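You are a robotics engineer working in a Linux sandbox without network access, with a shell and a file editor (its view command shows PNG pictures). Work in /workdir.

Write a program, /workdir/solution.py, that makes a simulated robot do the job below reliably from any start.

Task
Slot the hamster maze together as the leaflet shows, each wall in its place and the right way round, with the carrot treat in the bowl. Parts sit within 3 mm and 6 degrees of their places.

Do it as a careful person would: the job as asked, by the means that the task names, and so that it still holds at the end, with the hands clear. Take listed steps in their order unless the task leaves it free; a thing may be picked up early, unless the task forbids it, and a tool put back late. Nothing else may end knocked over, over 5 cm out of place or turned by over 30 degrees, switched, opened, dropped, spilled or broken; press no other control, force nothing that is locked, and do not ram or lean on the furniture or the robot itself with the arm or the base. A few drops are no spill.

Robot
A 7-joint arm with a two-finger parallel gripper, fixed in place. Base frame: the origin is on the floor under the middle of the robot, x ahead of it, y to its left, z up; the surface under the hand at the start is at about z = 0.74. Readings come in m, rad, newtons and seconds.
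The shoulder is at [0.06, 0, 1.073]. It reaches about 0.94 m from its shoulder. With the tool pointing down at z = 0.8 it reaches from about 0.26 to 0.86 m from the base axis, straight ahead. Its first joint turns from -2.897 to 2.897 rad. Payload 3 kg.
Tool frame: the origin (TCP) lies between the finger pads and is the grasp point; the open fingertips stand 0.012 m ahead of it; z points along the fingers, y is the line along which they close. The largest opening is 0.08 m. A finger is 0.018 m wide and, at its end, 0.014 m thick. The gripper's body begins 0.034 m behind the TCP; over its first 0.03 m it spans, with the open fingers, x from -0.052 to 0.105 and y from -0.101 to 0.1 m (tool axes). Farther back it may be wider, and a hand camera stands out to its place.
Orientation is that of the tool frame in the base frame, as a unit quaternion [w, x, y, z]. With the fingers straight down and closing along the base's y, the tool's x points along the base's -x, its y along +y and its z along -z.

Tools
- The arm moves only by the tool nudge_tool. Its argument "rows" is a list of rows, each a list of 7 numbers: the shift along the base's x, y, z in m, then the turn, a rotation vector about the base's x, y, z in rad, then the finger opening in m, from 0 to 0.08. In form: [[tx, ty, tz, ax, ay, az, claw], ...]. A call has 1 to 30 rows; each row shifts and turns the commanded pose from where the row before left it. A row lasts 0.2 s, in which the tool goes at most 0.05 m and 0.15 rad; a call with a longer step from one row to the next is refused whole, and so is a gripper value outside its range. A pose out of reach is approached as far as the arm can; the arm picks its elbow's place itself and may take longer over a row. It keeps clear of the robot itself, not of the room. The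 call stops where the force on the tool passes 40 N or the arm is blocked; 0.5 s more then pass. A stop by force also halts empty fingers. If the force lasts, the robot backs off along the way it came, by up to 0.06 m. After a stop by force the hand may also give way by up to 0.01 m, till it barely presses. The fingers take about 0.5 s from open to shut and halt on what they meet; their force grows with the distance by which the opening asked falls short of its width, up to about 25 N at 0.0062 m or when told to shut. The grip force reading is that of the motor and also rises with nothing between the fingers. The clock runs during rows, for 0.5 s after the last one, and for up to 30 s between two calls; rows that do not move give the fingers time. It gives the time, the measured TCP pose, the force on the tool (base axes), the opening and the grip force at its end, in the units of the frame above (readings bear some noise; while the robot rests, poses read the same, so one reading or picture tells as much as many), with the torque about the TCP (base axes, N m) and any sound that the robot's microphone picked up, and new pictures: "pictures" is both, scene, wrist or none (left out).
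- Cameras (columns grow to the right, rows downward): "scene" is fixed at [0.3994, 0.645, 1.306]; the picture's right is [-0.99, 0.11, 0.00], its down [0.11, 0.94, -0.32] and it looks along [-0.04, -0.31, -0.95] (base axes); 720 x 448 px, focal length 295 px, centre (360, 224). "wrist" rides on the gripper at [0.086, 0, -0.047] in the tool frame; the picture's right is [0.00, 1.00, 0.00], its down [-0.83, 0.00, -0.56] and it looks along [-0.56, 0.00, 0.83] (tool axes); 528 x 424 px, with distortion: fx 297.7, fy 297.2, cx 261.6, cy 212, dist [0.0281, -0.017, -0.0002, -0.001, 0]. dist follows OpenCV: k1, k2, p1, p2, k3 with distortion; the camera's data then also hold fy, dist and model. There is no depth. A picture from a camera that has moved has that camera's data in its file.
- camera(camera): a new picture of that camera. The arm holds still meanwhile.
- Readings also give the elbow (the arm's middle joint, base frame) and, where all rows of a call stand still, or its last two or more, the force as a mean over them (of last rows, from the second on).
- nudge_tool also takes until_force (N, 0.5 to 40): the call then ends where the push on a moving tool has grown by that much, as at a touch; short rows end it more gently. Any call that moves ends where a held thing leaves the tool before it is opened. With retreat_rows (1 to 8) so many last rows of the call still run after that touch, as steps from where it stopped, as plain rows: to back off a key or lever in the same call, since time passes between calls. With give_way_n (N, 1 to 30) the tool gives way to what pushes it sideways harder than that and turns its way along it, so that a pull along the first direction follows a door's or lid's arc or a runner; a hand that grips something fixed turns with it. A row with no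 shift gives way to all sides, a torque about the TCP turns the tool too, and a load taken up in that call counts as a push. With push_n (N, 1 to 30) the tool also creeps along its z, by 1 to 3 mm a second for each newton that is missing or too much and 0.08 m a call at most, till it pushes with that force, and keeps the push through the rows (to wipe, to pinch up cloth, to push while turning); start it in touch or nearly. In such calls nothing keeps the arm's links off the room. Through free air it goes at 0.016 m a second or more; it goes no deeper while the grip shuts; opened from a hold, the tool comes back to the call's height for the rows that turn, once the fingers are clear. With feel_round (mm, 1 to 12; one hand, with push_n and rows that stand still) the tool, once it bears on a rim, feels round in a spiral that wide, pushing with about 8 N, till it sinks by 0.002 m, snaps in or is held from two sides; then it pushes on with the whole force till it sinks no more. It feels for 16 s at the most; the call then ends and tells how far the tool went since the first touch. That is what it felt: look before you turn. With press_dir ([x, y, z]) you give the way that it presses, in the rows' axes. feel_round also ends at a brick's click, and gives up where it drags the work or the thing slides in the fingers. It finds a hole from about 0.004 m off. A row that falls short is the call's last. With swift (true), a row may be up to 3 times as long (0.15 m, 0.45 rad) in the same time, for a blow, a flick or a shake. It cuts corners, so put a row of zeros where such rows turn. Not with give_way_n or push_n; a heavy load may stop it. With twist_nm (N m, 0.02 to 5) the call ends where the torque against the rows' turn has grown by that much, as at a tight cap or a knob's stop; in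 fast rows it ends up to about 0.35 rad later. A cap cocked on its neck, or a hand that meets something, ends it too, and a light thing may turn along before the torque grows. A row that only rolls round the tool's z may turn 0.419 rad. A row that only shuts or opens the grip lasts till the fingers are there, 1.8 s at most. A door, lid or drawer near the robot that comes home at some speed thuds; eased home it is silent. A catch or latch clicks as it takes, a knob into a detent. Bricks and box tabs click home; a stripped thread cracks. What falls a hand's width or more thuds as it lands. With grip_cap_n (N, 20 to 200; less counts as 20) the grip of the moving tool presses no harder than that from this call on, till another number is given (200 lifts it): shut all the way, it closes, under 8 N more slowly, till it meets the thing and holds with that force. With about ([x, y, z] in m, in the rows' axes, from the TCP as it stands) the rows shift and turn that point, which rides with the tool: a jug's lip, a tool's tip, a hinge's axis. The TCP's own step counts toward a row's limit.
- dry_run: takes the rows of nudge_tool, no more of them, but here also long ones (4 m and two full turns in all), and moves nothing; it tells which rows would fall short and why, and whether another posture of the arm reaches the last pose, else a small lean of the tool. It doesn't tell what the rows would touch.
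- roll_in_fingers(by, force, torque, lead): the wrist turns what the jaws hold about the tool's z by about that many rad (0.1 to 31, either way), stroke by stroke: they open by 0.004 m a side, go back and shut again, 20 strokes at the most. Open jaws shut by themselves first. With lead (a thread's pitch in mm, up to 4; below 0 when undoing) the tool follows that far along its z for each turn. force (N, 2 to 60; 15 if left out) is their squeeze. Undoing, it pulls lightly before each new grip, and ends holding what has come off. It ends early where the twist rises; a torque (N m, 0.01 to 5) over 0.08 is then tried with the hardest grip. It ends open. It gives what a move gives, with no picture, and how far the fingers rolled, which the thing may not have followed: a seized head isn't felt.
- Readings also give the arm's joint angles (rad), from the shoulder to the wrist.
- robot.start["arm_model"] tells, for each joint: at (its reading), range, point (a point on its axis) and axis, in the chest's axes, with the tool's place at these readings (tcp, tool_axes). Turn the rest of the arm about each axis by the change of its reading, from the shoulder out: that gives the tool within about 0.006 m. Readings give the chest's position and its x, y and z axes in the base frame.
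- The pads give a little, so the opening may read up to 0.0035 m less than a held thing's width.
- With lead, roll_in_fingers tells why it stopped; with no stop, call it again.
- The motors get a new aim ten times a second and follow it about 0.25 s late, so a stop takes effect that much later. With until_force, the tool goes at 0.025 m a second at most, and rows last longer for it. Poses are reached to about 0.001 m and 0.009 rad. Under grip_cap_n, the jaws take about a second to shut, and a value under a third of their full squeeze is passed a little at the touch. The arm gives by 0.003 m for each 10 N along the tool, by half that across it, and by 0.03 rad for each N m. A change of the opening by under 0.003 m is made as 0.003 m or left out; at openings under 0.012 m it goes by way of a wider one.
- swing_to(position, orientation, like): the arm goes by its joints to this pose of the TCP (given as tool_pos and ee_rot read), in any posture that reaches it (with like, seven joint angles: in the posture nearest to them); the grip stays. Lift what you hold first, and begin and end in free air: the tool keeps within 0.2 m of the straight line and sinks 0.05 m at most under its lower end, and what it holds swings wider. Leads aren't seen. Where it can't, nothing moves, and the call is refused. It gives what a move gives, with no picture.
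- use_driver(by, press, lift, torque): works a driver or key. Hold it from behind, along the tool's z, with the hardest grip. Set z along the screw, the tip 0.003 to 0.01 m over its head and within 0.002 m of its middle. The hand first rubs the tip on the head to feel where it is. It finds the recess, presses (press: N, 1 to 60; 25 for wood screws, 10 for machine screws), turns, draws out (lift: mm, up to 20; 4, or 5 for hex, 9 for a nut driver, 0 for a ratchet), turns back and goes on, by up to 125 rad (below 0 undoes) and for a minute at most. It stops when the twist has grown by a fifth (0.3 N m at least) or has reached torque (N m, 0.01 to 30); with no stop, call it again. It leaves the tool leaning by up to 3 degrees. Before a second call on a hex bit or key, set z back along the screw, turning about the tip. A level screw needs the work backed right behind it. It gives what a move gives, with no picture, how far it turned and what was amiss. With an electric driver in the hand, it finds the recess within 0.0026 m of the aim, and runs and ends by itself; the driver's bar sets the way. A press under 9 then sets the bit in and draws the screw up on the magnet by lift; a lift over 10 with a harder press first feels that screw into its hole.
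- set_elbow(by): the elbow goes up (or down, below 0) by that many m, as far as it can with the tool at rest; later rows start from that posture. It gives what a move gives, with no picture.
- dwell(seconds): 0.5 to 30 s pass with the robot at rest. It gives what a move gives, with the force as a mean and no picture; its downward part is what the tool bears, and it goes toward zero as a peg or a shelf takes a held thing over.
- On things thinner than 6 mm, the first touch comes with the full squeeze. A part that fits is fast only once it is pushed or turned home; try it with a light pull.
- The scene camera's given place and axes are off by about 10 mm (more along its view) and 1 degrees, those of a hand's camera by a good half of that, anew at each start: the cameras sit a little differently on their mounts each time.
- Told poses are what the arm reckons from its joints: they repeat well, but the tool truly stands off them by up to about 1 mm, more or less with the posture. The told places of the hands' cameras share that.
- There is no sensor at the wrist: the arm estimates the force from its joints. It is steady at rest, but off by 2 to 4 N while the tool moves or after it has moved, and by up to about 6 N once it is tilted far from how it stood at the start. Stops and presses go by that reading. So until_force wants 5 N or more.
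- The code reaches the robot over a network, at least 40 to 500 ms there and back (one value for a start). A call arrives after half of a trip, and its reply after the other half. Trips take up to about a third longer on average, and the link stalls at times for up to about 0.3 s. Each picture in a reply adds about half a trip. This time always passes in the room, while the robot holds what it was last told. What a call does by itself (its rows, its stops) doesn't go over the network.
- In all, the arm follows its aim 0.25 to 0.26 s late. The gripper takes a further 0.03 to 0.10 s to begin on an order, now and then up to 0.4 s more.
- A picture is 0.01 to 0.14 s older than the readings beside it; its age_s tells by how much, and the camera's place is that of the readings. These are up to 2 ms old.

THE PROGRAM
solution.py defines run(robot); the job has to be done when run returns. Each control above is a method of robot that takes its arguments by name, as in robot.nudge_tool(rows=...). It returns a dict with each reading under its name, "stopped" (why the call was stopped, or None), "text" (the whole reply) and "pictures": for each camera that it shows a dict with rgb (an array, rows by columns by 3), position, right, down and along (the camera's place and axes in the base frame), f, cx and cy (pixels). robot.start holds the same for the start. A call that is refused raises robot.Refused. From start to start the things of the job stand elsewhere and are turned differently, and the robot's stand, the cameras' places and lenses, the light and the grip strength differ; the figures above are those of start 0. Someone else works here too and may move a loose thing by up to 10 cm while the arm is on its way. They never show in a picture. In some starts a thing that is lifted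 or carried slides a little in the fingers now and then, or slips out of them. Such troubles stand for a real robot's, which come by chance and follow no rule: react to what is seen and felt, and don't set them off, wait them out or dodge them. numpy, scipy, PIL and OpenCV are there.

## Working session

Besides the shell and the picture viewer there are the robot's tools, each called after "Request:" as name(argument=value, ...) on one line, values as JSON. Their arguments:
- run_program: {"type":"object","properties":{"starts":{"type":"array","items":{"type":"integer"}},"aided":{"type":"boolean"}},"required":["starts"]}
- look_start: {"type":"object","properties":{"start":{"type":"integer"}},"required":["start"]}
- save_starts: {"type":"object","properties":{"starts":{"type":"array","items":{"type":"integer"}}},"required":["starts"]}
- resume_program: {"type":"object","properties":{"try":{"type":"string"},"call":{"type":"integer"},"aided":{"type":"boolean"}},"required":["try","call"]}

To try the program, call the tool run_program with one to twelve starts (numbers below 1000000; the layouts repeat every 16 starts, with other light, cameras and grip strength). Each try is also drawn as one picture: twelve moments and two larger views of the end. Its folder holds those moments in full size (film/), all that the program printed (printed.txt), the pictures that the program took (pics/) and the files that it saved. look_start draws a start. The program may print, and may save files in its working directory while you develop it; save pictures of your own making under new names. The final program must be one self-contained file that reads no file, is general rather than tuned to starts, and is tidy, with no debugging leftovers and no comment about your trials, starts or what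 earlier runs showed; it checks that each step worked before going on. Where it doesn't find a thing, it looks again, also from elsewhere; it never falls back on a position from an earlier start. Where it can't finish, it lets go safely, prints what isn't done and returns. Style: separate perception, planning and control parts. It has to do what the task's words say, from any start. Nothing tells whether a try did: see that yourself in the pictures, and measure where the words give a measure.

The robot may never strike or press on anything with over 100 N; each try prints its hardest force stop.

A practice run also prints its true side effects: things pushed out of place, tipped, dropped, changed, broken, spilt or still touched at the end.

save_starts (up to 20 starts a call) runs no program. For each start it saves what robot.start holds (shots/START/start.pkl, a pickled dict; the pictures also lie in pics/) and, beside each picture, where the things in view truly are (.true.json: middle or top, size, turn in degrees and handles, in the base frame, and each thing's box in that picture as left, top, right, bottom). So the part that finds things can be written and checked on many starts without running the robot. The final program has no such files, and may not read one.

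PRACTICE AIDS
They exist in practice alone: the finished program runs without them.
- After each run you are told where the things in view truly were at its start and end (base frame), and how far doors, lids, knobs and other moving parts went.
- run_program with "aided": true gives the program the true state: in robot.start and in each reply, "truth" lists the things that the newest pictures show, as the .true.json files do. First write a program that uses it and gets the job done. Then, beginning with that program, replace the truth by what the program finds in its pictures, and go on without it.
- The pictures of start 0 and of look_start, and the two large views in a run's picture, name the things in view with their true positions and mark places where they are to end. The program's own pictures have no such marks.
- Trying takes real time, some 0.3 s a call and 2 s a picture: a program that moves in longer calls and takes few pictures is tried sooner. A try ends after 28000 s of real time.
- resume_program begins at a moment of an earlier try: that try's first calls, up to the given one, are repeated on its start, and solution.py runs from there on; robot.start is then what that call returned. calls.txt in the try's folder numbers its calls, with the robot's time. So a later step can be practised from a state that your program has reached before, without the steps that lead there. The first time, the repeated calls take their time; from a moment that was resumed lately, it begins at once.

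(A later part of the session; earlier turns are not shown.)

```bash
cd /workdir && cat src/20_kit.py && grep -n "class View" -A60 src/30_see.py | head -90; cat t_fe.py; cat ed.py
```

```text
# ----------------------------------------------------------------------------------------------
# The kit and the hand
# ----------------------------------------------------------------------------------------------

TABLE_HEIGHT, TABLE_EDGE_Y = 0.74, -0.24
TABLE_Z, BOARD_Z, SEAT_Z, RAIL_Z = -0.025, -0.016, -0.012, -0.002
FLOOR_HALF = (0.141, 0.121)
BOARD_LOW, BOARD_HIGH = (-0.440, -0.179), (0.400, 0.151)
GROOVE_Y = (-0.079, -0.019, 0.041, 0.101)
GROOVE_HALF = (0.1333, 0.0022)
RAIL_SIDES = (0.0022, 0.0082)
BOWL_SEAT, BOWL_SEAT_RADIUS = (0.090, -0.049), 0.0153
POST_HOLES, POST_HOLE_RADIUS = {"green": (-0.126, -0.109), "red": (0.090, -0.109)}, 0.0042

MOUNT = np.array([[0, -0.8270, -0.5622, 0.0858],
                  [1, 0, 0, 0],
                  [0, -0.5622, 0.8270, -0.0478],
                  [0, 0, 0, 1]])
FINGERTIP, FINGER_HALF, WIDE_OPEN, LOOSE = 0.012, 0.009, 0.079, 0.009
PAD_THICKNESS, PAD_END = 0.0093, 0.0089


def finger_boxes(tool, gap, margin=0.0):
    """The fingers, which widen from their pads toward the hand."""
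    boxes = []
    for side in (-1, 1):
        for outer, half_width, back, front in ((0.015, FINGER_HALF, -0.008, FINGERTIP), (0.021, 0.0105, -0.018, -0.008),
                                               (0.028, 0.0105, -0.045, -0.018)):
            boxes.append(Box.between((-half_width - margin, side * (gap / 2 - margin), back - margin),
                                     (half_width + margin, side * (gap / 2 + outer + margin), front + margin), tool))
    return boxes


THICKNESS, DOOR_HALF = 0.004, 0.02
BOWL_RADIUS, BOWL_BORE, BOWL_FOOT, BOWL_HEIGHT = 0.017, 0.0138, 0.015, 0.027
CARROT_SIDE = 0.015
POST_HEIGHT, POST_RADIUS, POST_HEAD_RADIUS, POST_HEAD_SPAN = 0.121, 0.004, 0.008, (0.100, 0.112)
POST_HEAD_Z, POST_NECK_Z = np.mean(POST_HEAD_SPAN), 0.0897

# Each paint as the logarithms of red to green and of blue to green.
PAINTS = {"blue": (-0.74, 0.51), "green": (-0.72, -0.67), "brown": (0.29, -0.66), "yellow": (0.35, -2.1),
          "white": (0.07, -0.13), "pink": (0.5, 0.02), "red": (1.6, -0.3)}
SHAFT_HUE = (0.4, -0.65)


@dataclass(frozen=True)
class WallShape:
    """A wall's own frame: origin in the middle of its lower edge, x along it, z up."""
    half: float
    height: float
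    slots: tuple
    slot_span: tuple
    bays: tuple
    door_height: float
    rail_half: float


LONG = WallShape(half=0.133, height=0.082, slots=(-0.12, -0.06, 0.0, 0.06, 0.12), slot_span=(0.042, 0.082),
                 bays=(-0.09, -0.03, 0.03, 0.09), door_height=0.050, rail_half=0.125)
CROSS = WallShape(half=0.103, height=0.070, slots=(-0.09, -0.03, 0.03, 0.09), slot_span=(0.0, 0.030),
                  bays=(-0.06, 0.0, 0.06), door_height=0.038, rail_half=0.100)
RACKS = {LONG: [pose((-0.303, y, BOARD_Z)) for y in (-0.039, 0.011, 0.061, 0.111)],
         CROSS: [pose((x, 0.016, BOARD_Z), 90 * DEG * EZ) for x in (0.185, 0.230, 0.275, 0.320, 0.365)]}
POST_STANDS = [pose((x, -0.109, BOARD_Z)) for x in (-0.360, -0.300)]


class Part:
    """A loose part. All its poses are in the board frame.

    `home` is where it belongs and `entry` how far it travels down into that place. `frame` is where it was last
    seen, or None while it is lost, and `rest` the place in a rack or stand that it came from. `middle` is a point
    in its own frame. Fingers that hold it are at most about `width` and at least `least_gap` apart, and it may
    slide down in them by about `sag`. `aims` are the offsets (mm along and across the jaws) at which it is offered
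    to its place, one after the other.
    """

    entry, sag = -SEAT_Z, 0.003
    aims = (0, 0), (0, 0), (0, 0.7), (0, -0.7), (1, 0), (-1, 0)

    def __init__(self, name, home):
        self.name, self.home = name, home
        self.frame = self.rest = None


class Bowl(Part):
    width, least_gap, middle = 2 * BOWL_RADIUS, 0.017, EZ * BOWL_HEIGHT / 2

    def boxes(self, frame):
        return [Box.between((-BOWL_FOOT, -BOWL_FOOT, 0), (BOWL_FOOT, BOWL_FOOT, BOWL_HEIGHT),
                            frame @ pose(rotvec=turn * EZ)) for turn in (0, 45 * DEG)]


class Carrot(Part):
    width, least_gap, middle, entry = CARROT_SIDE, 0.0075, np.zeros(3), 0.006

    def boxes(self, frame):
        return [Box(frame, np.full(3, CARROT_SIDE / 2))]


class Post(Part):
    width, least_gap, middle, sag = 2 * POST_HEAD_RADIUS, 0.004, EZ * POST_HEIGHT / 2, 0.018
    aims = (0, 0), (1.2, 0), (-1.2, 0), (2.2, 0), (0.6, 0.9), (0.6, -0.9), (-2.2, 0), (3.3, 0), (-3.3, 0)

    def __init__(self, colour):
        super().__init__(f"{colour} post", pose((*POST_HOLES[colour], SEAT_Z)))
        self.colour = colour

    def boxes(self, frame):
        neck = POST_HEAD_SPAN[0]
        return [Box.between((-r, -r, low), (r, r, high), frame)
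                for r, low, high in ((POST_RADIUS, 0, neck), (POST_HEAD_RADIUS, neck, POST_HEIGHT))]


class Wall(Part):
    width, least_gap, sag = THICKNESS, 0.002, 0.04

    def __init__(self, colour, shape, line, doors=()):
        """`line` counts the grooves from the posts' side, or the long walls' slots from the left."""
        home = (pose((0, GROOVE_Y[line], SEAT_Z)) if shape is LONG else
                pose((LONG.slots[line], np.mean(GROOVE_Y), 0), 90 * DEG * EZ))
        super().__init__(f"{colour} {'long' if shape is LONG else 'cross'} wall", home)
        self.colour, self.shape, self.middle = colour, shape, EZ * shape.height / 2
        self.entry = -SEAT_Z if shape is LONG else SEAT_Z + LONG.height
        self.doors = np.array([bay in doors for bay in range(len(shape.bays))])
        self.symmetric = np.array_equal(self.doors, self.doors[::-1])

    def boxes(self, frame):
        return [wall_box(self.shape, frame)]

    def in_doorway(self, points, margin=0.0):
        beside = np.abs(points[..., :1] - np.array(self.shape.bays)[self.doors])
        return np.any(beside < DOOR_HALF + margin, axis=-1) & (points[..., 2] < self.shape.door_height + margin)


def wall_box(shape, frame, margin=0.0):
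    return Box.between((-shape.half - margin, -THICKNESS / 2 - margin, 0),
                       (shape.half + margin, THICKNESS / 2 + margin, shape.height + margin), frame)


def leaflet_parts():
    """The parts in the order of the leaflet's steps 2 to 7."""
    return [Bowl("bowl", pose((*BOWL_SEAT, SEAT_Z))),
            Carrot("carrot", pose((*BOWL_SEAT, SEAT_Z + BOWL_HEIGHT + 0.002))),
            Wall("blue", LONG, 2, (0, 2)), Wall("brown", LONG, 3),
            Wall("green", LONG, 0, (0,)), Wall("yellow", LONG, 1, (1, 3)),
            Wall("white", CROSS, 2, (0, 2)), Wall("red", CROSS, 1, (0, 1, 2)), Wall("brown", CROSS, 0),
            Wall("pink", CROSS, 3, (1, 2)), Wall("brown", CROSS, 4),
            Post("red"), Post("green")]


def fixed_boxes():
    """The table, the board, the maze floor, the racks' rails and the posts' stands."""
    boxes = [Box.between((-0.7, TABLE_EDGE_Y, -0.1), (0.7, 0.5, TABLE_Z)),
             Box.between((*BOARD_LOW, -0.1), (*BOARD_HIGH, BOARD_Z)),
             Box.between((-FLOOR_HALF[0], -FLOOR_HALF[1], -0.1), (*FLOOR_HALF, 0))]
    across, height = RAIL_SIDES[1], RAIL_Z - BOARD_Z
    boxes += [Box.between((-shape.rail_half, -across, 0), (shape.rail_half, across, height), frame)
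              for shape, frames in RACKS.items() for frame in frames]
    return boxes + [Box.between((-0.010, -0.010, 0), (0.010, 0.010, height), frame) for frame in POST_STANDS]


def ground_level(point):
    if np.all(np.abs(point[:2]) < FLOOR_HALF):
        return 0.0
    return BOARD_Z if np.all((point[:2] > BOARD_LOW) & (point[:2] < BOARD_HIGH)) else TABLE_Z


def on_table(point):
    return abs(point[0]) < 0.6 and TABLE_EDGE_Y - 0.02 < point[1] < 0.25


def tilt(frame):
    return np.arccos(np.clip(frame[2, 2], -1, 1))


363:class View:
364-    """A wrist picture with the poses of tool and camera in the board frame, and what may block the sight."""
365-    picture: Picture
366-    tool: np.ndarray
367-    eye: np.ndarray
368-    blockers: list
369-
370-    def shows(self, points):
371-        return (self.picture.contains(self.picture.project(self.eye, points), 2)
372-                & ~hidden(self.blockers, self.eye, points))
373-
374-    def depths(self):
375-        """For each pixel, how far off the nearest known thing is."""
376-        here = self.eye[:3, 3]
377-        ahead = here + self.picture.rays(self.eye, self.picture.pixels)
378-        depths = np.min([box.entered(here, ahead) for box in self.blockers + fixed_boxes()], axis=0)
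379-        return depths.reshape(self.picture.size[::-1])
380-
381-    def colours(self, points):
382-        return sample(self.picture.rgb, self.picture.project(self.eye, points).reshape(1, -1, 2))[0]
383-
384-    def edges(self, image, frame, outline, reach, contrast):
385-        """Finds the visible edges of an outline that is given in `frame`."""
386-        outline = outline.only(~hidden(self.blockers, self.eye, apply(frame, outline.points)))
387-        return Edges(self.picture, image, inverse(frame) @ self.eye, outline, reach, contrast)
388-
389-
from t_fd import *
def paint2(wall, view, before=None):
    picture, now = view.picture, cv2.GaussianBlur(view.picture.rgb, (0, 0), 1.2)
    logs, ground = np.log(now + 10), picture.on_level(view.eye, picture.pixels, BOARD_Z + 1e-4).reshape(now.shape)
    unlike = np.ones(now.shape[:2])
    if wall.colour in ("brown", "white"):
        mat = np.all((ground[..., :2] > BOARD_LOW) & (ground[..., :2] < BOARD_HIGH), axis=-1)
        mat = ndimage.binary_erosion(mat & ~hidden(view.blockers + fixed_boxes(), view.eye, ground), iterations=2)
        warmth = logs @ (1, -0.7, 0)
        unlike = np.where(mat, np.clip((warmth - np.median(warmth[mat]) - 0.08) / 0.12, 0, 1), 0.33)
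    if before is not None:
        level = picture.on_level(view.eye, picture.pixels, 0.0).reshape(now.shape)
        then = sample(cv2.GaussianBlur(before.picture.rgb, (0, 0), 1.2), before.picture.project(before.eye, level))
        change = logs - np.log(np.maximum(then, 0) + 10)
        change -= np.median(change, axis=(0, 1))
        change = np.tanh((np.linalg.norm(change - 0.7 * change.mean(axis=2, keepdims=True), axis=2) / 0.08) ** 2)
        stood = hidden([wall_box(wall.shape, wall.rest, 0.004)], view.eye, ground)
        unlike = np.where(stood, unlike, change * np.where(unlike == 0.33, 1, unlike))
    paint = np.array(PAINTS[wall.colour])
    misfit = np.min([np.linalg.norm(hues(now) - gloss * paint, axis=2) for gloss in (0.55, 0.8, 1.1)], axis=0)
    return unlike * np.exp(-(misfit / (0.2 + 0.15 * np.linalg.norm(paint))) ** 4)
def skyline(boxes):
    cell, corner, sky = 0.002, np.array([-0.62, -0.3, 0]), 100.0
    ground = corner + cell * np.stack(np.meshgrid(range(620), range(300), 0, indexing="ij"), axis=-1)[:, :, 0]
    tops = sky * (1 - np.min([box.entered(sky * EZ, ground) for box in boxes], axis=0))
    tops = ndimage.maximum_filter(tops.clip(min=-0.1), 3)
    return lambda points: ndimage.map_coordinates(tops, (points - corner).T[:2] / cell, order=0, mode="nearest").T
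def search2(wall, views, paints, depths, tops, AREA=1, W=0, RING=0, SUNK=0):
    shape, random = wall.shape, np.random.default_rng(0)
    points = grid(np.linspace(-1, 1, 29) * (shape.half + 0.005), [0], np.linspace(-0.005, shape.height + 0.005, 7))
    card = (wall_box(shape, np.eye(4)).distance(points) < 0) & ~wall.in_doorway(points)
    body = grid(np.linspace(-1, 1, 21) * shape.half, [0], np.linspace(0, shape.height, 9))
    body = body[~wall.in_doorway(body)]
    inner = (np.abs(body[:,0])<shape.half-.01)&(np.abs(body[:,2]-shape.height/2)<shape.height/2-.015); ways=compass(6)
    def scores(middles, turns):
        places = middles[:, None] + np.einsum("nij,mj->nmi", turns.as_matrix(), points - wall.middle)
        total = -np.sum(card & (places[..., 2] < TABLE_Z), axis=1)*1.0
        if W or SUNK:
            arms = np.einsum("nij,mj->nmi", turns.as_matrix(), body - wall.middle)
            gaps = (middles[:, None] + arms)[..., 2] - tops(middles[:, None] + arms)
            if W: total-=W*np.maximum(np.maximum(gaps[..., None], arms @ ways.T).min(axis=1).max(axis=1) - 0.004, 0)
            total-=SUNK*np.mean(gaps[:, inner] < -0.004, axis=1)
        for view, paint, depth in zip(views, paints, depths):
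            pixels = view.picture.project(view.eye, places) + 0.5; inside=view.picture.contains(pixels)
            column, row = np.moveaxis(np.int32(np.clip(pixels, 0, view.picture.size - 1)), -1, 0)
            seen = inside & (np.linalg.norm(places - view.eye[:3, 3], axis=2) < depth[row, column] + 0.004)
            sight = middles - view.eye[:3, 3]
            area = np.abs(np.sum(turns.apply(EY) * unit(sight), axis=1))**AREA
            total = total + area * np.sum(np.where(card, seen * (paint[row, column] - 0.3), -RING * inside * paint[row, column]), axis=1)
        return total
    patches = cv2.GaussianBlur(paints[0]*(depths[0]>.2), (0, 0), 6).ravel() ** 4
    pixels = views[0].picture.pixels.reshape(-1, 2)[random.choice(len(patches), 12000, p=patches / patches.sum())]
    middles = views[0].picture.on_level(views[0].eye, pixels, random.uniform(TABLE_Z, 0.08, (len(pixels), 1)))
    turns = Rotation.from_euler("xz", random.uniform(-np.pi, np.pi, (len(pixels), 2)))
    for spread in 0.7 ** np.arange(9):
        s=scores(middles, turns); best = np.argsort(-s)[:int(20 + 280 * spread)]
        middles, turns = middles[np.resize(best, 4000)], turns[np.resize(best, 4000)]
        noise = spread * random.normal(size=(4000, 6)) * (np.arange(4000) >= len(best))[:, None]
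        middles, turns = middles + 0.012 * noise[:, :3], turns * Rotation.from_rotvec(noise[:, 3:] * (0.3, 0.08, 0.08))
    return pose(middles[0], turns[0].as_rotvec()) @ pose(-wall.middle)
VAR=[dict(AREA=0,RING=.7),dict(AREA=1),dict(AREA=1,RING=.4),dict(AREA=1,W=2000,SUNK=150),dict(AREA=1,W=2000,SUNK=150,RING=.4)]
def one(k):
    c=case(k); w=c['wall']; V=c['views']; P_=[paint2(w,v,b) for v,b in zip(V,c['before'])]; D=[v.depths() for v in V]
    tops=skyline(V[0].blockers[:-6]+fixed_boxes())
    return [errs(c,search_wall(w,V,c['before']))]+[errs(c,search2(w,V,P_,D,tops,**v)) for v in VAR]
def report(K,R,lim=(15,25)):
    R=np.array(R); bad=(R[...,0]>lim[0])|(R[...,1]>lim[1])
    for k,r,b in zip(K,R,bad):
        if b.any() and not C[k]['home']: print(f"{C[k]['name']:19s}t{C[k]['tilt']:<4}",' '.join(f"{a:3.0f}/{t:<3.0f}" for a,t in r))
    H=np.array([C[k]['home'] for k in K]); print('bad fallen',bad[~H].sum(0),'of',(~H).sum(),'bad home',bad[H].sum(0),'of',H.sum(),'median',np.median(R[~H],0).round(0).tolist())
if __name__=='__main__':
    K=[k for k,c in enumerate(C) if 'brown' in c['name'] or 'white' in c['name']]
    report(K,Pool(2).map(one,K,1))
def sub(path, old, new):
    s=open(path).read(); assert s.count(old)==1, (path, old[:60], s.count(old)); open(path,'w').write(s.replace(old,new))
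def between(path, start, end, new):
    s=open(path).read(); i=s.index(start); j=s.index(end,i) if end else len(s); open(path,'w').write(s[:i]+new+s[j:])
B,K,S,P,L,A,J=('src/'+n+'.py' for n in '10_base 20_kit 30_see 40_parts 50_plan 60_arm 70_job'.split())
```

```bash
cd /workdir && cat src/50_plan.py
```

```text
# ----------------------------------------------------------------------------------------------
# Planning
# ----------------------------------------------------------------------------------------------

def tool_down(position, yaw=0.0, lean=0.0):
    """Fingers down, closing along x with the camera toward -y; then leant (camera lower) and turned about z."""
    down = np.array([[0, -1, 0, 0], [-1, 0, 0, 0], [0, 0, -1, 0], [0, 0, 0, 1.0]])
    return pose(position, yaw * EZ) @ pose(rotvec=lean * EX) @ down


def camera_at(position, yaw=0.0, lean=0.0):
    return tool_down(position, yaw, lean) @ pose(-MOUNT[:3, 3])


def yaw_of(tool):
    return np.arctan2(-tool[1, 1], -tool[0, 1])


def viewpoint(target, distance, yaw=0.0, lean=0.0, swing=0.0):
    """The tool pose that shows the target from a distance, clear of the fingers; `swing` takes it round to one side."""
    tool = tool_down(target, yaw, lean) @ pose(-MOUNT[:3, 3] - distance * np.array([-0.45, 0, 0.89]))
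    return turned(tool, swing * pose(rotvec=yaw * EZ)[:3, 1], target)


class Reach:
    """The arm's kinematics with the elbow straight up, for poses in the board frame."""

    MARGINS = np.array([0.1, 0.1, 0.1, 0.12, 0.2, 0.15, 0.15])
    LEAST_BEND, NEAREST, MIDDLE = 0.7, 0.26, 0.5

    def __init__(self, start):
        model = start["arm_model"]
        self.chest = pose(start["chest position"])
        self.points, self.axes, self.at = (np.array(model[key], float) for key in ("point", "axis", "at"))
        self.axes = unit(self.axes)
        self.tool = pose(model["tcp"], Rotation.from_matrix(np.array(model["tool_axes"]).T).as_rotvec())
        self.low, self.high = np.array(model["range"]).T + [self.MARGINS, -self.MARGINS]
        self.low[3] = self.LEAST_BEND
        self.board = np.eye(4)

    def forward(self, joints):
        """The tool's pose in the chest's frame, and its Jacobian."""
        frame, points, axes = np.eye(4), [], []
        for point, axis, angle in zip(self.points, self.axes, joints - self.at):
            points.append(apply(frame, point))
            axes.append(frame[:3, :3] @ axis)
            step = pose(rotvec=angle * axis)
            step[:3, 3] = point - step[:3, :3] @ point
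            frame = frame @ step
        frame = frame @ self.tool
        return frame, np.hstack([np.cross(axes, frame[:3, 3] - np.array(points)), axes]).T

    def bearing(self, target):
        position = (inverse(self.chest) @ self.board @ target)[:3, 3] - self.points[0]
        return np.arctan2(position[1], position[0])

    def roll(self, target):
        """About where the last joint stands for this pose."""
        closing = (self.board @ target)[:3, 1]
        middle = (self.low[6] + self.high[6]) / 2
        roll = self.bearing(target) + np.arctan2(closing[0], closing[1])
        return (roll - middle + np.pi) % (2 * np.pi) - np.pi + middle

    def joints(self, target):
        """Joint angles that reach the pose with room to spare, or None."""
        goal = inverse(self.chest) @ self.board @ target
        if np.linalg.norm(goal[:2, 3]) < self.NEAREST:
            return None
        joints = np.clip([self.bearing(target), 0.4, 0, 1.8, 0, 0.9, self.roll(target)], self.low, self.high)
        for _ in range(25):
            frame, jacobian = self.forward(joints)
            error = np.concatenate(difference(goal, frame))
            if np.abs(error).max() < 5e-4:
                return joints
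            jacobian[:, 2] = 0
            step = jacobian.T @ np.linalg.solve(jacobian @ jacobian.T + 1e-4 * np.eye(6), error)
            joints = np.clip(joints + step / max(1, np.abs(step).max() / 0.4), self.low, self.high)
        return None

    def easy(self, target):
        """The pose, moved toward the middle of the arm's range as far as needed to be easily reached, or None."""
        shoulder = apply(inverse(self.board) @ self.chest, self.points[0])
        outward = (target[:3, 3] - shoulder) * (1, 1, 0)
        way = unit(outward) * np.sign(self.MIDDLE - np.linalg.norm(outward))
        for distance in np.arange(0, 0.16, 0.015):
            joints = self.joints(shifted(target, distance * way))
            if joints is not None and joints[3] > 1.0:
                return shifted(target, distance * way)
        return None

    def lifted(self, joints, height):
        """The poses through which the shoulder lifts the tool to a height, as the other joints come off their ends."""
        way, ease = [], np.clip(joints, self.low, self.high) - joints
        for turn in np.arange(0.05, 1.0, 0.05):
            tool, _ = self.forward(joints + min(turn / 0.2, 1) * ease - turn * np.eye(7)[1])
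            way.append(inverse(self.board) @ self.chest @ tool)
            if way[-1][2, 3] > height:
                break
        return way

    def route(self, start, goal, step=np.inf):
        """Poses from start to goal, at most about `step` apart, that turn the wrist the way its last joint allows."""
        turn = (self.bearing(goal) - self.roll(goal)) - (self.bearing(start) - self.roll(start))
        shift, rest = difference(goal, turned(start, turn * EZ))
        rest = pose(rotvec=-turn * EZ)[:3, :3] @ rest
        here = start[:3, 3]
        count = 1 + int(max(abs(turn) / 2.0, (np.linalg.norm(shift) + 0.13 * abs(turn)) / step))
        return [shifted(turned(turned(start, k * rest, here), k * turn * EZ, here), k * shift)
                for k in np.arange(1, count + 1) / count]


def box_points(box, spacing):
    axes = [np.linspace(-half, half, max(int(np.ceil(2 * half / spacing)), 1) + 1) for half in box.half]
    points = np.stack(np.meshgrid(*axes), axis=-1).reshape(-1, 3)
    return apply(box.frame, points[np.any(np.abs(points) > box.half - 1e-9, axis=1)])


HAND_POINTS = np.vstack([box_points(Box.between(low, high), 0.008) for low, high in (
    ((-0.020, -0.101, -0.110), (0.020, 0.101, -0.034)),
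    ((-0.052, -0.030, -0.110), (0.035, 0.030, -0.044)),
    ((0.065, -0.022, -0.110), (0.125, 0.022, -0.058)),
    ((0.082, -0.008, -0.058), (0.090, 0.008, -0.046)),
    ((-0.050, -0.050, -0.200), (0.050, 0.050, -0.110)))])
LEAFLET_ROOM = Box.between((-0.25, 0.225, -0.1), (0.35, 0.5, 0.26))
STEEPEST_LEAN = 68 * DEG
RUN_UP, SHOVE_STEP, SKIM = 0.006, 0.012, 0.0016


@cache
def finger_points(opening):
    return np.vstack([box_points(box, 0.004) for box in finger_boxes(np.eye(4), opening)])


def room_for_hand(tool, openings, obstacles, margin):
    """The least gap between the hand and the obstacles as it comes straight down to a pose; below 0 if too tight."""
    fingers = np.vstack([finger_points(opening) for opening in openings])
    points = apply(tool, np.vstack([HAND_POINTS, fingers]))
    margins = np.repeat([margin, 0.0015], [len(HAND_POINTS), len(fingers)])
    near, room = [box for box in obstacles + [LEAFLET_ROOM] if box.distance(tool[:3, 3]) < 0.25], np.inf
    for (rise, step), box in product(((0.0, 17), (0.0, 1), (0.02, 1), (0.04, 1), (0.07, 1)), near):
        room = min(room, np.min(box.distance(points[::step] + rise * EZ) - margins[::step]))
        if room < 0:
            break
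    return room


def travel_heights(way, opening, load, obstacles):
    """How high the TCP has to be along a way for the hand and its load (boxes in the tool frame) to clear all."""
    cell, corner = 0.004, np.array([-0.9, -0.9])
    skyline = np.full((450, 450), TABLE_Z, np.float32)
    for corners in sorted((box_points(box, np.inf) for box in obstacles), key=lambda corners: corners[:, 2].max()):
        hull = cv2.convexHull(np.int32((corners[:, :2] - corner) / cell))
        cv2.fillConvexPoly(skyline, hull, float(corners[:, 2].max()))
    skyline = ndimage.maximum_filter(skyline, 9)
    points = np.vstack([HAND_POINTS] + [box_points(box, 0.015) for box in finger_boxes(np.eye(4), opening)]
                       + [box_points(box, 0.015) for box in load])
    heights = []
    for tool in way:
        x, y, z = apply(tool, points).T
        rows, columns = np.clip(np.int32(([y, x] - corner[:, None]) / cell), 0, len(skyline) - 1)
        heights.append(np.max(skyline[rows, columns] - z) + tool[2, 3] + 0.015)
    return np.array(heights)


def clears(wall, hold):
    """Whether the hand's body and camera keep clear of the wall that it holds."""
    return wall_box(wall.shape, np.eye(4)).distance(apply(hold, HAND_POINTS)).min() > 0.008


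def holds(part):
    """Ways to hold a part, as (cost, the tool's pose in the part's frame)."""
    found = []
    if isinstance(part, Wall):
        for yaw, along, lean, depth in product((90, -90), (0, 5, -5, 10, -10, 30, -30, 40, -40, 50, -50, 60, -60),
                                               (0, 10, 20, 30), (20, 11)):
            hold = tool_down((along * MM, 0, part.shape.height - depth * MM), yaw * DEG, lean * DEG)
            if clears(part, hold):
                found.append((abs(along) / 30 + lean / 8 + (20 - depth) / 8, hold))
    elif isinstance(part, Post):
        found += [(0, tool_down(POST_NECK_Z * EZ, yaw * DEG)) for yaw in range(0, 360, 15)]
        leans = np.array([0, 20, -20, 45, -45, 55, -55, 65, -65, 88, -88])
        for yaw, lean, back in product(range(0, 360, 30), leans, (0, 8.5, 10)):
            if lean or not back:
                grip = (0, -np.sign(lean) * back * MM, POST_HEAD_Z - 0.004 * (abs(lean) < 30))
                hold = pose(rotvec=yaw * DEG * EZ) @ tool_down(grip, 0, lean * DEG)
                found.append((2 + abs(lean) / 60 + back / 10, hold))
    else:
        bowl = isinstance(part, Bowl)
        fingertip = BOWL_HEIGHT - 0.0125 if bowl else CARROT_SIDE / 2 - 0.007
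        yaws = ([(yaw, 0) for yaw in range(0, 360, 15)] if bowl else
                [(yaw + skew, abs(skew) / 15) for yaw in range(0, 360, 90) for skew in (0, 7, -7, 18, -18)])
        for lean in np.array([0, 15, -15, 23, -23, 32, -32, 45, -45]) * DEG:
            z = fingertip + 0.012 * np.cos(lean) + 0.009 * abs(np.sin(lean))
            for yaw, cost in yaws:
                hold = pose(rotvec=yaw * DEG * EZ) @ tool_down((0, -0.008 * np.sin(lean), z), 0, lean)
                found.append((cost + abs(lean) / (25 * DEG), hold))
    return found


def homes(part, floor):
    """The poses in which a part is at home."""
    if isinstance(part, Wall):
        turns = (0, 180) if part.symmetric else (0,)
    else:
        turns = range(0, 360, 90 if isinstance(part, Carrot) else 15)
    return [floor @ part.home @ pose(rotvec=turn * DEG * EZ) for turn in turns]


def nearest_home(part, floor):
    return min(homes(part, floor), key=lambda home: np.linalg.norm(difference(home, part.frame)[1]))


def at_home(part, floor):
    home = nearest_home(part, floor)
    shift = apply(part.frame, part.middle) - apply(home, part.middle)
    if isinstance(part, Wall):
        return above_home(part, floor) and shift[2] < 0.0022 and abs(part.frame[2, 0]) < DEG
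    return np.linalg.norm(shift) < 0.002 and tilt(part.frame) < 5 * DEG


def above_home(part, floor):
    """Whether a wall or a post has entered its place, though it may lean or not be right down."""
    feet = np.outer((-1, 1), part.shape.half * EX) if isinstance(part, Wall) else np.zeros((1, 3))
    offsets = apply(inverse(nearest_home(part, floor)) @ part.frame, feet) - feet
    return (np.abs(offsets[:, :2]).max() < 0.004 and offsets[:, 2].max() < part.entry - 0.001
            and tilt(part.frame) < 10 * DEG)


def slot_at(frame):
    """The place in a rack slot where a wall at about this pose stands, or None."""
    for slot, turn in product(RACKS[LONG] + RACKS[CROSS], (0, np.pi)):
        slot = slot @ pose(rotvec=turn * EZ)
        (along, across, up), (roll, pitch, yaw) = difference(inverse(slot) @ frame, np.eye(4))
        upright = abs(roll) < 8 * DEG and max(abs(pitch), abs(yaw)) < DEG
        if upright and abs(along) < 0.06 and max(abs(across), abs(up)) < 0.003:
            return slot @ pose(along * EX)
    return None


def free_slots(wall, obstacles):
    """The poses in which a wall can be stood in its rack."""
    slots = [slot @ pose(rotvec=turn * EZ) for slot in RACKS[wall.shape] for turn in (0, np.pi)]
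    return [slot for slot in slots
            if all(box.distance(box_points(wall_box(wall.shape, slot), 0.01)).min() > 0.008 for box in obstacles)]


def open_width(part):
    return part.width + (0.020 if isinstance(part, Wall) else 0.016)


def way_out(part):
    """The first shift of a gripped part. A leaning post may reach through a doorway and is drawn out lengthwise."""
    leaning = isinstance(part, Post) and 15 * DEG < tilt(part.frame) < 70 * DEG
    return 0.09 * part.frame[:3, 2] if leaning else 0.015 * EZ


def way_up(tool, opening, load, obstacles):
    """The small sideways shift after which the hand and its load (a box in the tool frame) rise past everything."""
    def room(shift):
        gaps = [distance_from(obstacles, points + shift + rise * EZ).min() for rise in np.arange(0.005, 0.12, 0.015)]
        return min(*gaps, 0.005) - 0.1 * np.linalg.norm(shift)

    points = apply(tool, np.vstack([HAND_POINTS, finger_points(opening), box_points(load, 0.004)]))
    return max(0 * EZ, *0.009 * compass(8), key=room)


def strain(tool, openings, obstacles, reach, margin=0.006):
    """What it costs to be tight for room, at arm's length, or with the wrist so straight that it may flip over.

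    It is infinite where the hand can't get to.
    """
    room = room_for_hand(tool, openings, obstacles, margin) if -tool[2, 2] > np.cos(STEEPEST_LEAN) else -1
    postures = [reach.joints(shifted(tool, rise * EZ)) for rise in (0, 0.13)] if room >= 0 else [None]
    if any(joints is None for joints in postures):
        return np.inf
    elbow, twist, wrist = postures[0][3:6]
    return 0.5 * max(0.0, 1 - room / 0.005) + 10 * max(0.0, 0.95 - elbow) + 3 * max(0.0, 0.25 - wrist * np.cos(twist))


def feasible(tool, openings, obstacles, reach, margin=0.006):
    return strain(tool, openings, obstacles, reach, margin) < np.inf


def awkward(tool, reach):
    """What it costs to have the wrist turned far, or the tool leaning."""
    lean = np.arccos(-np.clip(tool[2, 2], -1, 1))
    return 0.25 * (reach.roll(tool) + 0.8) ** 2 + lean / (60 * DEG) + 3 * abs(tool[2, 1])


def plan_carry(part, candidates, goals, obstacles, reach):
    """The best hold with which the part can be taken and set at one of the goals: (hold, goal) or None."""
    best_cost, best = np.inf, None
    for cost, hold in sorted(((cost + awkward(part.frame @ hold, reach), hold) for cost, hold in candidates),
                             key=lambda item: item[0]):
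        if cost >= best_cost:
            break
        cost += strain(part.frame @ hold, (open_width(part), part.width), obstacles, reach)
        for goal in sorted(goals, key=lambda goal: awkward(goal @ hold, reach)):
            total = cost + 0.3 * awkward(goal @ hold, reach)
            if total >= best_cost:
                break
            total += strain(goal @ hold, [part.width + LOOSE], obstacles, reach)
< truncated lines 303-311 >
... the wall's frame, width).
    """
    up, depth = np.sign(frame[2, 1]), max(0.002, (width / 2 + 0.008) * np.sin(abs(roll) * DEG))
    tips = pose((x, up * THICKNESS / 2, z), -up * 90 * DEG * EX) @ pose(-depth * EZ, roll * DEG * EY)
    for turn, lean in product((0, 180), np.unique(np.outer((-1, 1), leans))):
        corner = np.sign(lean) * FINGER_HALF * (abs(lean) > 15)
        hold = tips @ tool_down(np.zeros(3), (yaw + turn) * DEG, lean * DEG) @ pose((-corner, 0, -FINGERTIP))
        yield cost + abs(abs(lean) - leans[0]) / 10, frame @ hold, hold, width


def edge_holds(wall, _):
    """Firm holds of a lying wall: by an end and the doorway next to it, or by its top and foot if it is low enough."""
    shape = wall.shape
    leg = shape.half - shape.bays[-1] - DOOR_HALF
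    ends = (-1, wall.doors[0]), (1, wall.doors[-1])
    for (side, door), z in product(ends, np.arange(0.004, shape.door_height - 0.027, 0.004)):
        if door:
            yield from edge_hold(0, wall.frame, side * (shape.half - leg / 2), z, leg)
    for x in np.arange(-0.096, 0.1, 0.012):
        if shape.height < WIDE_OPEN - 0.006 and not wall.in_doorway(x * EX, -0.002):
            yield from edge_hold(1 + abs(x) / 0.1, wall.frame, x, shape.height / 2, shape.height, 90)


def lying(frame):
    return abs(frame[2, 1]) > 0.8


def pressed(shape, frame, spot, obstacles):
    """The pose into which a lying wall tips when a spot on it is pressed down."""
    card = grid(np.linspace(MM - shape.half, shape.half - MM, 76), [0], np.linspace(MM, shape.height - MM, 24))
    under, sky = apply(frame, card) - THICKNESS / 2 * EZ, 100.0
    drops = (np.array([box.entered(sky * EZ, under) for box in obstacles]) - 1) * sky
    drops = np.where(drops > -THICKNESS, drops, np.inf).min(axis=0).clip(max=0.1)
    *slope, drop = linprog(-EZ, np.c_[(card - spot)[:, ::2], np.ones(len(card))], drops, bounds=(None, None)).x
    return shifted(turned(frame, np.cross(EZ, frame[:3, :3:2] @ slope), apply(frame, spot)), -drop * EZ)


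def slit_holds(wall, obstacles):
    """Holds of a lying wall for which the tool is tilted, so that one fingertip's edge can be pressed into a slit.

    The other finger goes on the wall's end next to the slit, or on the long edge across from the slit's mouth.
    """
    shape, (low, high) = wall.shape, wall.shape.slot_span
    inward = 1 if low == 0 else -1
    bottom, edge = (high, shape.height) if low == 0 else (low, 0.0)
    for slot in shape.slots:
        frame = pressed(shape, wall.frame, (slot, 0, bottom - inward * 0.013), obstacles)
        cost = np.linalg.norm(difference(frame, wall.frame)[1]) / (8 * DEG)
        if abs(slot) < 0.07:
            z, width = (bottom + edge) / 2, abs(edge - bottom)
            yield from edge_hold(cost + abs(slot) / 0.04, frame, slot, z, width, 90, leans=(35, 28))
            continue
        tab, side = shape.half - abs(slot) - THICKNESS / 2, np.sign(slot)
        for z in bottom - inward * np.arange(0.012, high - low, 0.003):
            frame = pressed(shape, wall.frame, (slot - side * 0.008, 0, z), obstacles)
            cost = abs(z - (low + high) / 2) / 0.01 + np.linalg.norm(difference(frame, wall.frame)[1]) / (8 * DEG)
            for roll in (30, 26, 22, 18):
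                yield from edge_hold(cost + (30 - roll) / 8, frame, side * (shape.half - 0.007), z, tab, 0, side * roll)


def edge_opening(width):
    return min(width + 0.012, WIDE_OPEN)


def trestle_places(wall, floor, obstacles):
    """Poses for a lying wall on top of the walls in the cross rack or in the maze, with its top edge jutting out."""
    x, y, z = LONG.half + 0.02, np.mean(GROOVE_Y[2:] if wall.shape is LONG else GROOVE_Y), SEAT_Z + LONG.height
    edges = [floor @ pose((side * x, y, z), side * 90 * DEG * EZ) for side in (-1, 1)]
    if wall.shape is LONG:
        front = RACKS[CROSS][2][0, 3], -CROSS.half, BOARD_Z + CROSS.height
        edges[:0] = [pose(front, turn * DEG * EZ) for turn in (0, 20, -20)]
    over = pose(rotvec=np.pi * (wall.frame[2, 1] < 0) * EZ)
    places = [edge @ pose(THICKNESS / 2 * EZ, 90 * DEG * EX) @ over @ pose(-wall.shape.height * EZ) for edge in edges]
    halves = [wall.middle + np.outer(np.arange(0.01, wall.shape.half, 0.002), side * EX) for side in (-1, 1)]
    return [place for place in places
            if all(distance_from(obstacles, apply(place, half)).min() < THICKNESS for half in halves)]


def plan_lifting(candidates, places, obstacles, reach):
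    """The best way to lift a lying wall by its edges to one of the places: (tool pose, hold, width, place) or None."""
    for _, tool, hold, width in sorted(candidates, key=lambda item: item[0] + awkward(item[1], reach)):
        if feasible(tool, (edge_opening(width), width), obstacles, reach, 0.002):
            for place in places():
                if feasible(shifted(place, 0.004 * EZ) @ hold, [width + LOOSE], obstacles, reach, 0.002):
                    return tool, hold, width, place
    return None


def plan_pinch(wall, slots, obstacles, reach):
    """How to take a fallen wall by its faces at its top edge, for one of the slots. The tool may be steeper than it.

    Returns the tool's pose as the jaws shut, their opening before, and the hold that results as they rise, or None.
    """
    shape, axis = wall.shape, np.cross(wall.frame[:3, 2], wall.frame[:3, 1] * np.sign(wall.frame[2, 1]))
    places = shape.bays + shape.slots + tuple(np.outer((-1, 1), shape.half + np.array([-0.005, 0.0])).flat)
    candidates = product(np.array([20, 11]) * MM, np.array([0, 12, 24, 28, 32, 36, 40]) * DEG, places,
                         np.array([0, 15, -15, 30, -30]) * DEG, (90 * DEG, -90 * DEG))
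    ranked = sorted(candidates, key=lambda c: -c[0] / 0.004 + c[1] / 0.3 + abs(c[2]) / 0.1 + abs(c[3]) / 0.3)
    for depth, skew, x, lean, yaw in ranked:
        hold = tool_down((x, 0, shape.height - depth), yaw, lean)
        tool = turned(wall.frame @ hold, skew * axis, apply(wall.frame, hold[:3, 3]))
        opening = open_width(wall) + 0.035 * np.sin(skew)
        if wall.in_doorway(hold[:3, 3] - EZ * FINGERTIP / np.cos(skew), 0.002) or not clears(wall, hold):
            continue
        if (feasible(tool, (opening, wall.width), obstacles, reach)
                and any(feasible(slot @ hold, [wall.width + LOOSE], obstacles, reach) for slot in slots)):
            return tool, opening, hold
    return None


def shove_way(frame, edge):
    """The level direction in which a wall is pushed at one of its edges."""
    return -unit(frame[:3, :3] @ edge * (1, 1, 0))


def shove_touches(wall, edge, obstacles, reach):
    """The poses in which shut fingers can touch a fallen wall's edge, which is given from the wall's middle."""
    shape, frame, way, far = wall.shape, wall.frame, shove_way(wall.frame, edge), 100.0
    across = shape.height / 2 * EZ if edge[0] else shape.half * EX
    shares = (0, 0.3, -0.3, 0.6, -0.6) if lying(frame) else (0.6, 0.3, 0, -0.3)
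    aside, box = 0.007 * np.sign(frame[2, 1]) * frame[:3, 1] * (1, 1, 0), wall_box(shape, frame)
    for share, lean, yaw in product(shares, np.array([0, 15, -15, 30, -30]) * DEG, np.array([0, 180, 90, -90]) * DEG):
        spot = wall.middle + edge + share * across
        tip = apply(frame, spot) + aside
        tip[2] = max(tip[2] - 0.006, ground_level(tip) + SKIM + FINGER_HALF * abs(np.sin(lean)))
        tool = tool_down(tip, np.arctan2(way[1], way[0]) + yaw, lean) @ pose(-FINGERTIP * EZ)
        ahead = far * (box.entered(tip - far * way, apply(tool, finger_points(0.0))).min() - 1)
        if ahead < 0 and not wall.in_doorway(spot):
            if feasible(shifted(tool, (ahead - RUN_UP) * way), [0.0], obstacles + [box], reach):
                yield shifted(tool, ahead * way)


def shove_ends(wall, way, obstacles):
    """The poses that a fallen wall goes through as it is pushed along, for as long as it is not blocked or falls."""
    def gaps(frame):
        return np.array([box.distance(apply(frame, card)).min() for box in obstacles])

    card, frame = box_points(wall_box(wall.shape, np.eye(4)), 0.002), wall.frame
    least = np.minimum(gaps(frame), 0) - 0.0009
    for _ in range(11):
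        frame = shifted(frame, SHOVE_STEP * way)
        if lying(wall.frame):
            frame = shifted(frame, SHOVE_STEP * max(-frame[:3, 1] @ way / frame[2, 1], 0) * EZ)
            for _ in range(3):
                frame = pressed(wall.shape, frame, wall.middle, obstacles)
        falls = (apply(wall.frame, wall.middle) - apply(frame, wall.middle))[2] > 0.02
        if falls or np.any(gaps(shifted(frame, MM * EZ)) < least):
            return
        yield frame


def plan_shoves(wall, obstacles, reach):
    """Ways to push a fallen wall with shut fingers, the shortest first: (the tool's poses, where the wall ends).

    A wall that leans is only pushed lengthwise. Where the ground steps up, the fingers rise ahead of it and take the
    wall's edge with them.
    """
    found, halves = [], [wall.shape.half * EX] + ([wall.middle] if lying(wall.frame) else [])
    for edge in (side * half for half in halves for side in (-1, 1)):
        way = shove_way(wall.frame, edge)
        paths = [[shifted(tool, -RUN_UP * way), tool] for tool in shove_touches(wall, edge, obstacles, reach)]
        for end in shove_ends(wall, way, obstacles):
            for path in paths:
                tips = apply(path[-1], finger_points(0.0))
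                step = ground_level(apply(path[-1], FINGERTIP * EZ) + 0.04 * way) + SKIM - tips[:, 2].min()
                path.append(shifted(path[-1], SHOVE_STEP * way + max(step, 0) * EZ))
            paths = [path for path in paths if feasible(path[-1], [0.0], obstacles, reach)]
            if not paths:
                break
            found.append((paths[0].copy(), end))
    return sorted(found, key=lambda shove: len(shove[0]))


def plan_righting(wall, obstacles, reach):
    """How shut fingers that press on its end take a wall upright whose foot is wedged in the mouth of a slot.

    Returns their poses and the way in which they press, or None.
    """
    frame = wall.frame
    turn = -np.arctan2(frame[2, 1], frame[2, 2]) * frame[:3, 0]
    if lying(frame) or tilt(frame) > 60 * DEG or frame[2, 3] > RAIL_Z + 0.003:
        return None
    if slot_at(at_height(turned(frame, turn), BOARD_Z)) is None:
        return None
    for edge in np.outer((-1, 1), wall.shape.half * EX):
        way = shove_way(frame, edge)
        for tool in shove_touches(wall, edge, obstacles, reach):
            spot = apply(inverse(frame) @ tool, FINGERTIP * EZ) + 0.007 * EZ
            arc = [shifted(tool, apply(turned(frame, share * turn), spot) - apply(frame, spot))
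                   for share in np.linspace(0, 1, 9)]
            if all(feasible(shifted(tool, 0.02 * way), [0.0], obstacles, reach) for tool in arc[4::4]):
                return arc, way
    return None


def openness(wall, frame, others):
    """How far from the other parts the freest stretch of a wall is."""
    return distance_from(others, apply(frame, wall.middle + np.outer(wall.shape.slots, EX))).max()


def plan_tipping(bowl, obstacles, reach):
    """A hold and a goal that turn a bowl which is not upright far enough for it to fall onto its next side."""
    candidates = [(back / 10, shifted(tool_down(bowl.middle, yaw, lean * DEG), back * MM * bowl.frame[2, :3]))
                  for yaw, lean, back in product((0, np.pi), range(-180, 180, 5), (3, 8))]
    middle = apply(bowl.frame, bowl.middle)
    goal = shifted(turned(bowl.frame, -60 * DEG * bowl.frame[:3, 0], middle), 0.006 * EZ)
    return plan_carry(bowl, candidates, [goal], obstacles, reach)


def slides(part, obstacles):
    """The ways in which a part can be slid, as lists of poses, those that end most in the open first.

    A lying post swings about its tip, and never over a step, from which it would roll away; other parts go straight.
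    """
    def room(frame):
        return min(box.distance(apply(frame, body)).min() for box in standing + [LEAFLET_ROOM])

    if isinstance(part, Post):
        ways = [[turned(part.frame, side * turn * DEG * EZ) for turn in range(0, 100, 10)]
                for side in (-1, 1)]
    else:
        ways = [[shifted(part.frame, length * MM * way) for length in range(0, 160, 10)] for way in compass(24)]
    box = part.boxes(np.eye(4))[-1]
    body, start, found = box_points(box, 0.01), (part.frame @ box.frame)[:3, 3], []
    bottom = apply(part.frame, body)[:, 2].min()
    standing = [box for box in obstacles if box_points(box, np.inf)[:, 2].max() > bottom + 0.005]
    for way in ways:
        for count, frame in enumerate(way[1:], 2):
            end = apply(frame, body).mean(axis=0)
            if room(frame) < min(room(part.frame), 0.003) - MM or end[1] < min(start[1], TABLE_EDGE_Y + 0.04):
                break
            drop = ground_level(start) - ground_level(end + 0.02 * unit(end - start))
            if drop and isinstance(part, Post):
                break
            found.append((0.3 * np.linalg.norm(end - start) + abs(drop) - min(room(frame), 0.07), way[:count]))
    return [way for _, way in sorted(found, key=lambda item: item[0]) if len(way) > 2]


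def plan_rakes(part, post, obstacles, reach):
    """Ways to slide a small part with a post's tip, in or behind it: (hold, the post's poses, where the part ends)."""
    inside = isinstance(part, Bowl) and tilt(part.frame) < 20 * DEG
    if isinstance(part, Post):
        contacts, radius = np.outer((0.09, 0.07), EZ), POST_RADIUS
    else:
        contacts, radius = [part.middle], 0.6 * part.width
    upright = [(cost, hold) for cost, hold in holds(post) if cost == 0]
    for way, contact in product(slides(part, obstacles), contacts):
        points = np.array([apply(frame, contact) for frame in way])
        back = np.full(len(way), POST_RADIUS - BOWL_BORE if inside else POST_RADIUS + radius)
        back[0] = 0 if inside else back[0] + 0.0025
        tips = points - back[:, None] * unit(np.gradient(points, axis=0)) - min(radius / 2, 0.006) * EZ
        if min(box.distance(tips + POST_RADIUS * EZ).min() for box in obstacles) > POST_RADIUS + 0.0007:
            goals = [pose(tips[0], turn * DEG * EZ) for turn in range(0, 360, 30)]
            plan = plan_carry(post, upright, goals, obstacles, reach)
            if plan:
                yield plan[0], [shifted(plan[1], tip - tips[0]) for tip in tips], way[-1]


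def resting_places(post, obstacles):
    """Free places on the board where a post can be laid down."""
    places = [axis_frame((x, y, BOARD_Z + 0.006), unit(way + 0.04 * EZ)) @ pose(-post.middle)
              for x, y in ((-0.215, -0.115), (0.215, -0.135), (0.3, -0.135)) for way in compass(12)]
    axis = np.linspace(0, POST_HEIGHT, 12)[:, None] * EZ
    return [place for place in places if all(ground_level(point) == BOARD_Z for point in apply(place, axis))
            and all(box.distance(apply(place, axis) + 0.008 * EZ).min() > 0.01 for box in obstacles)]
```

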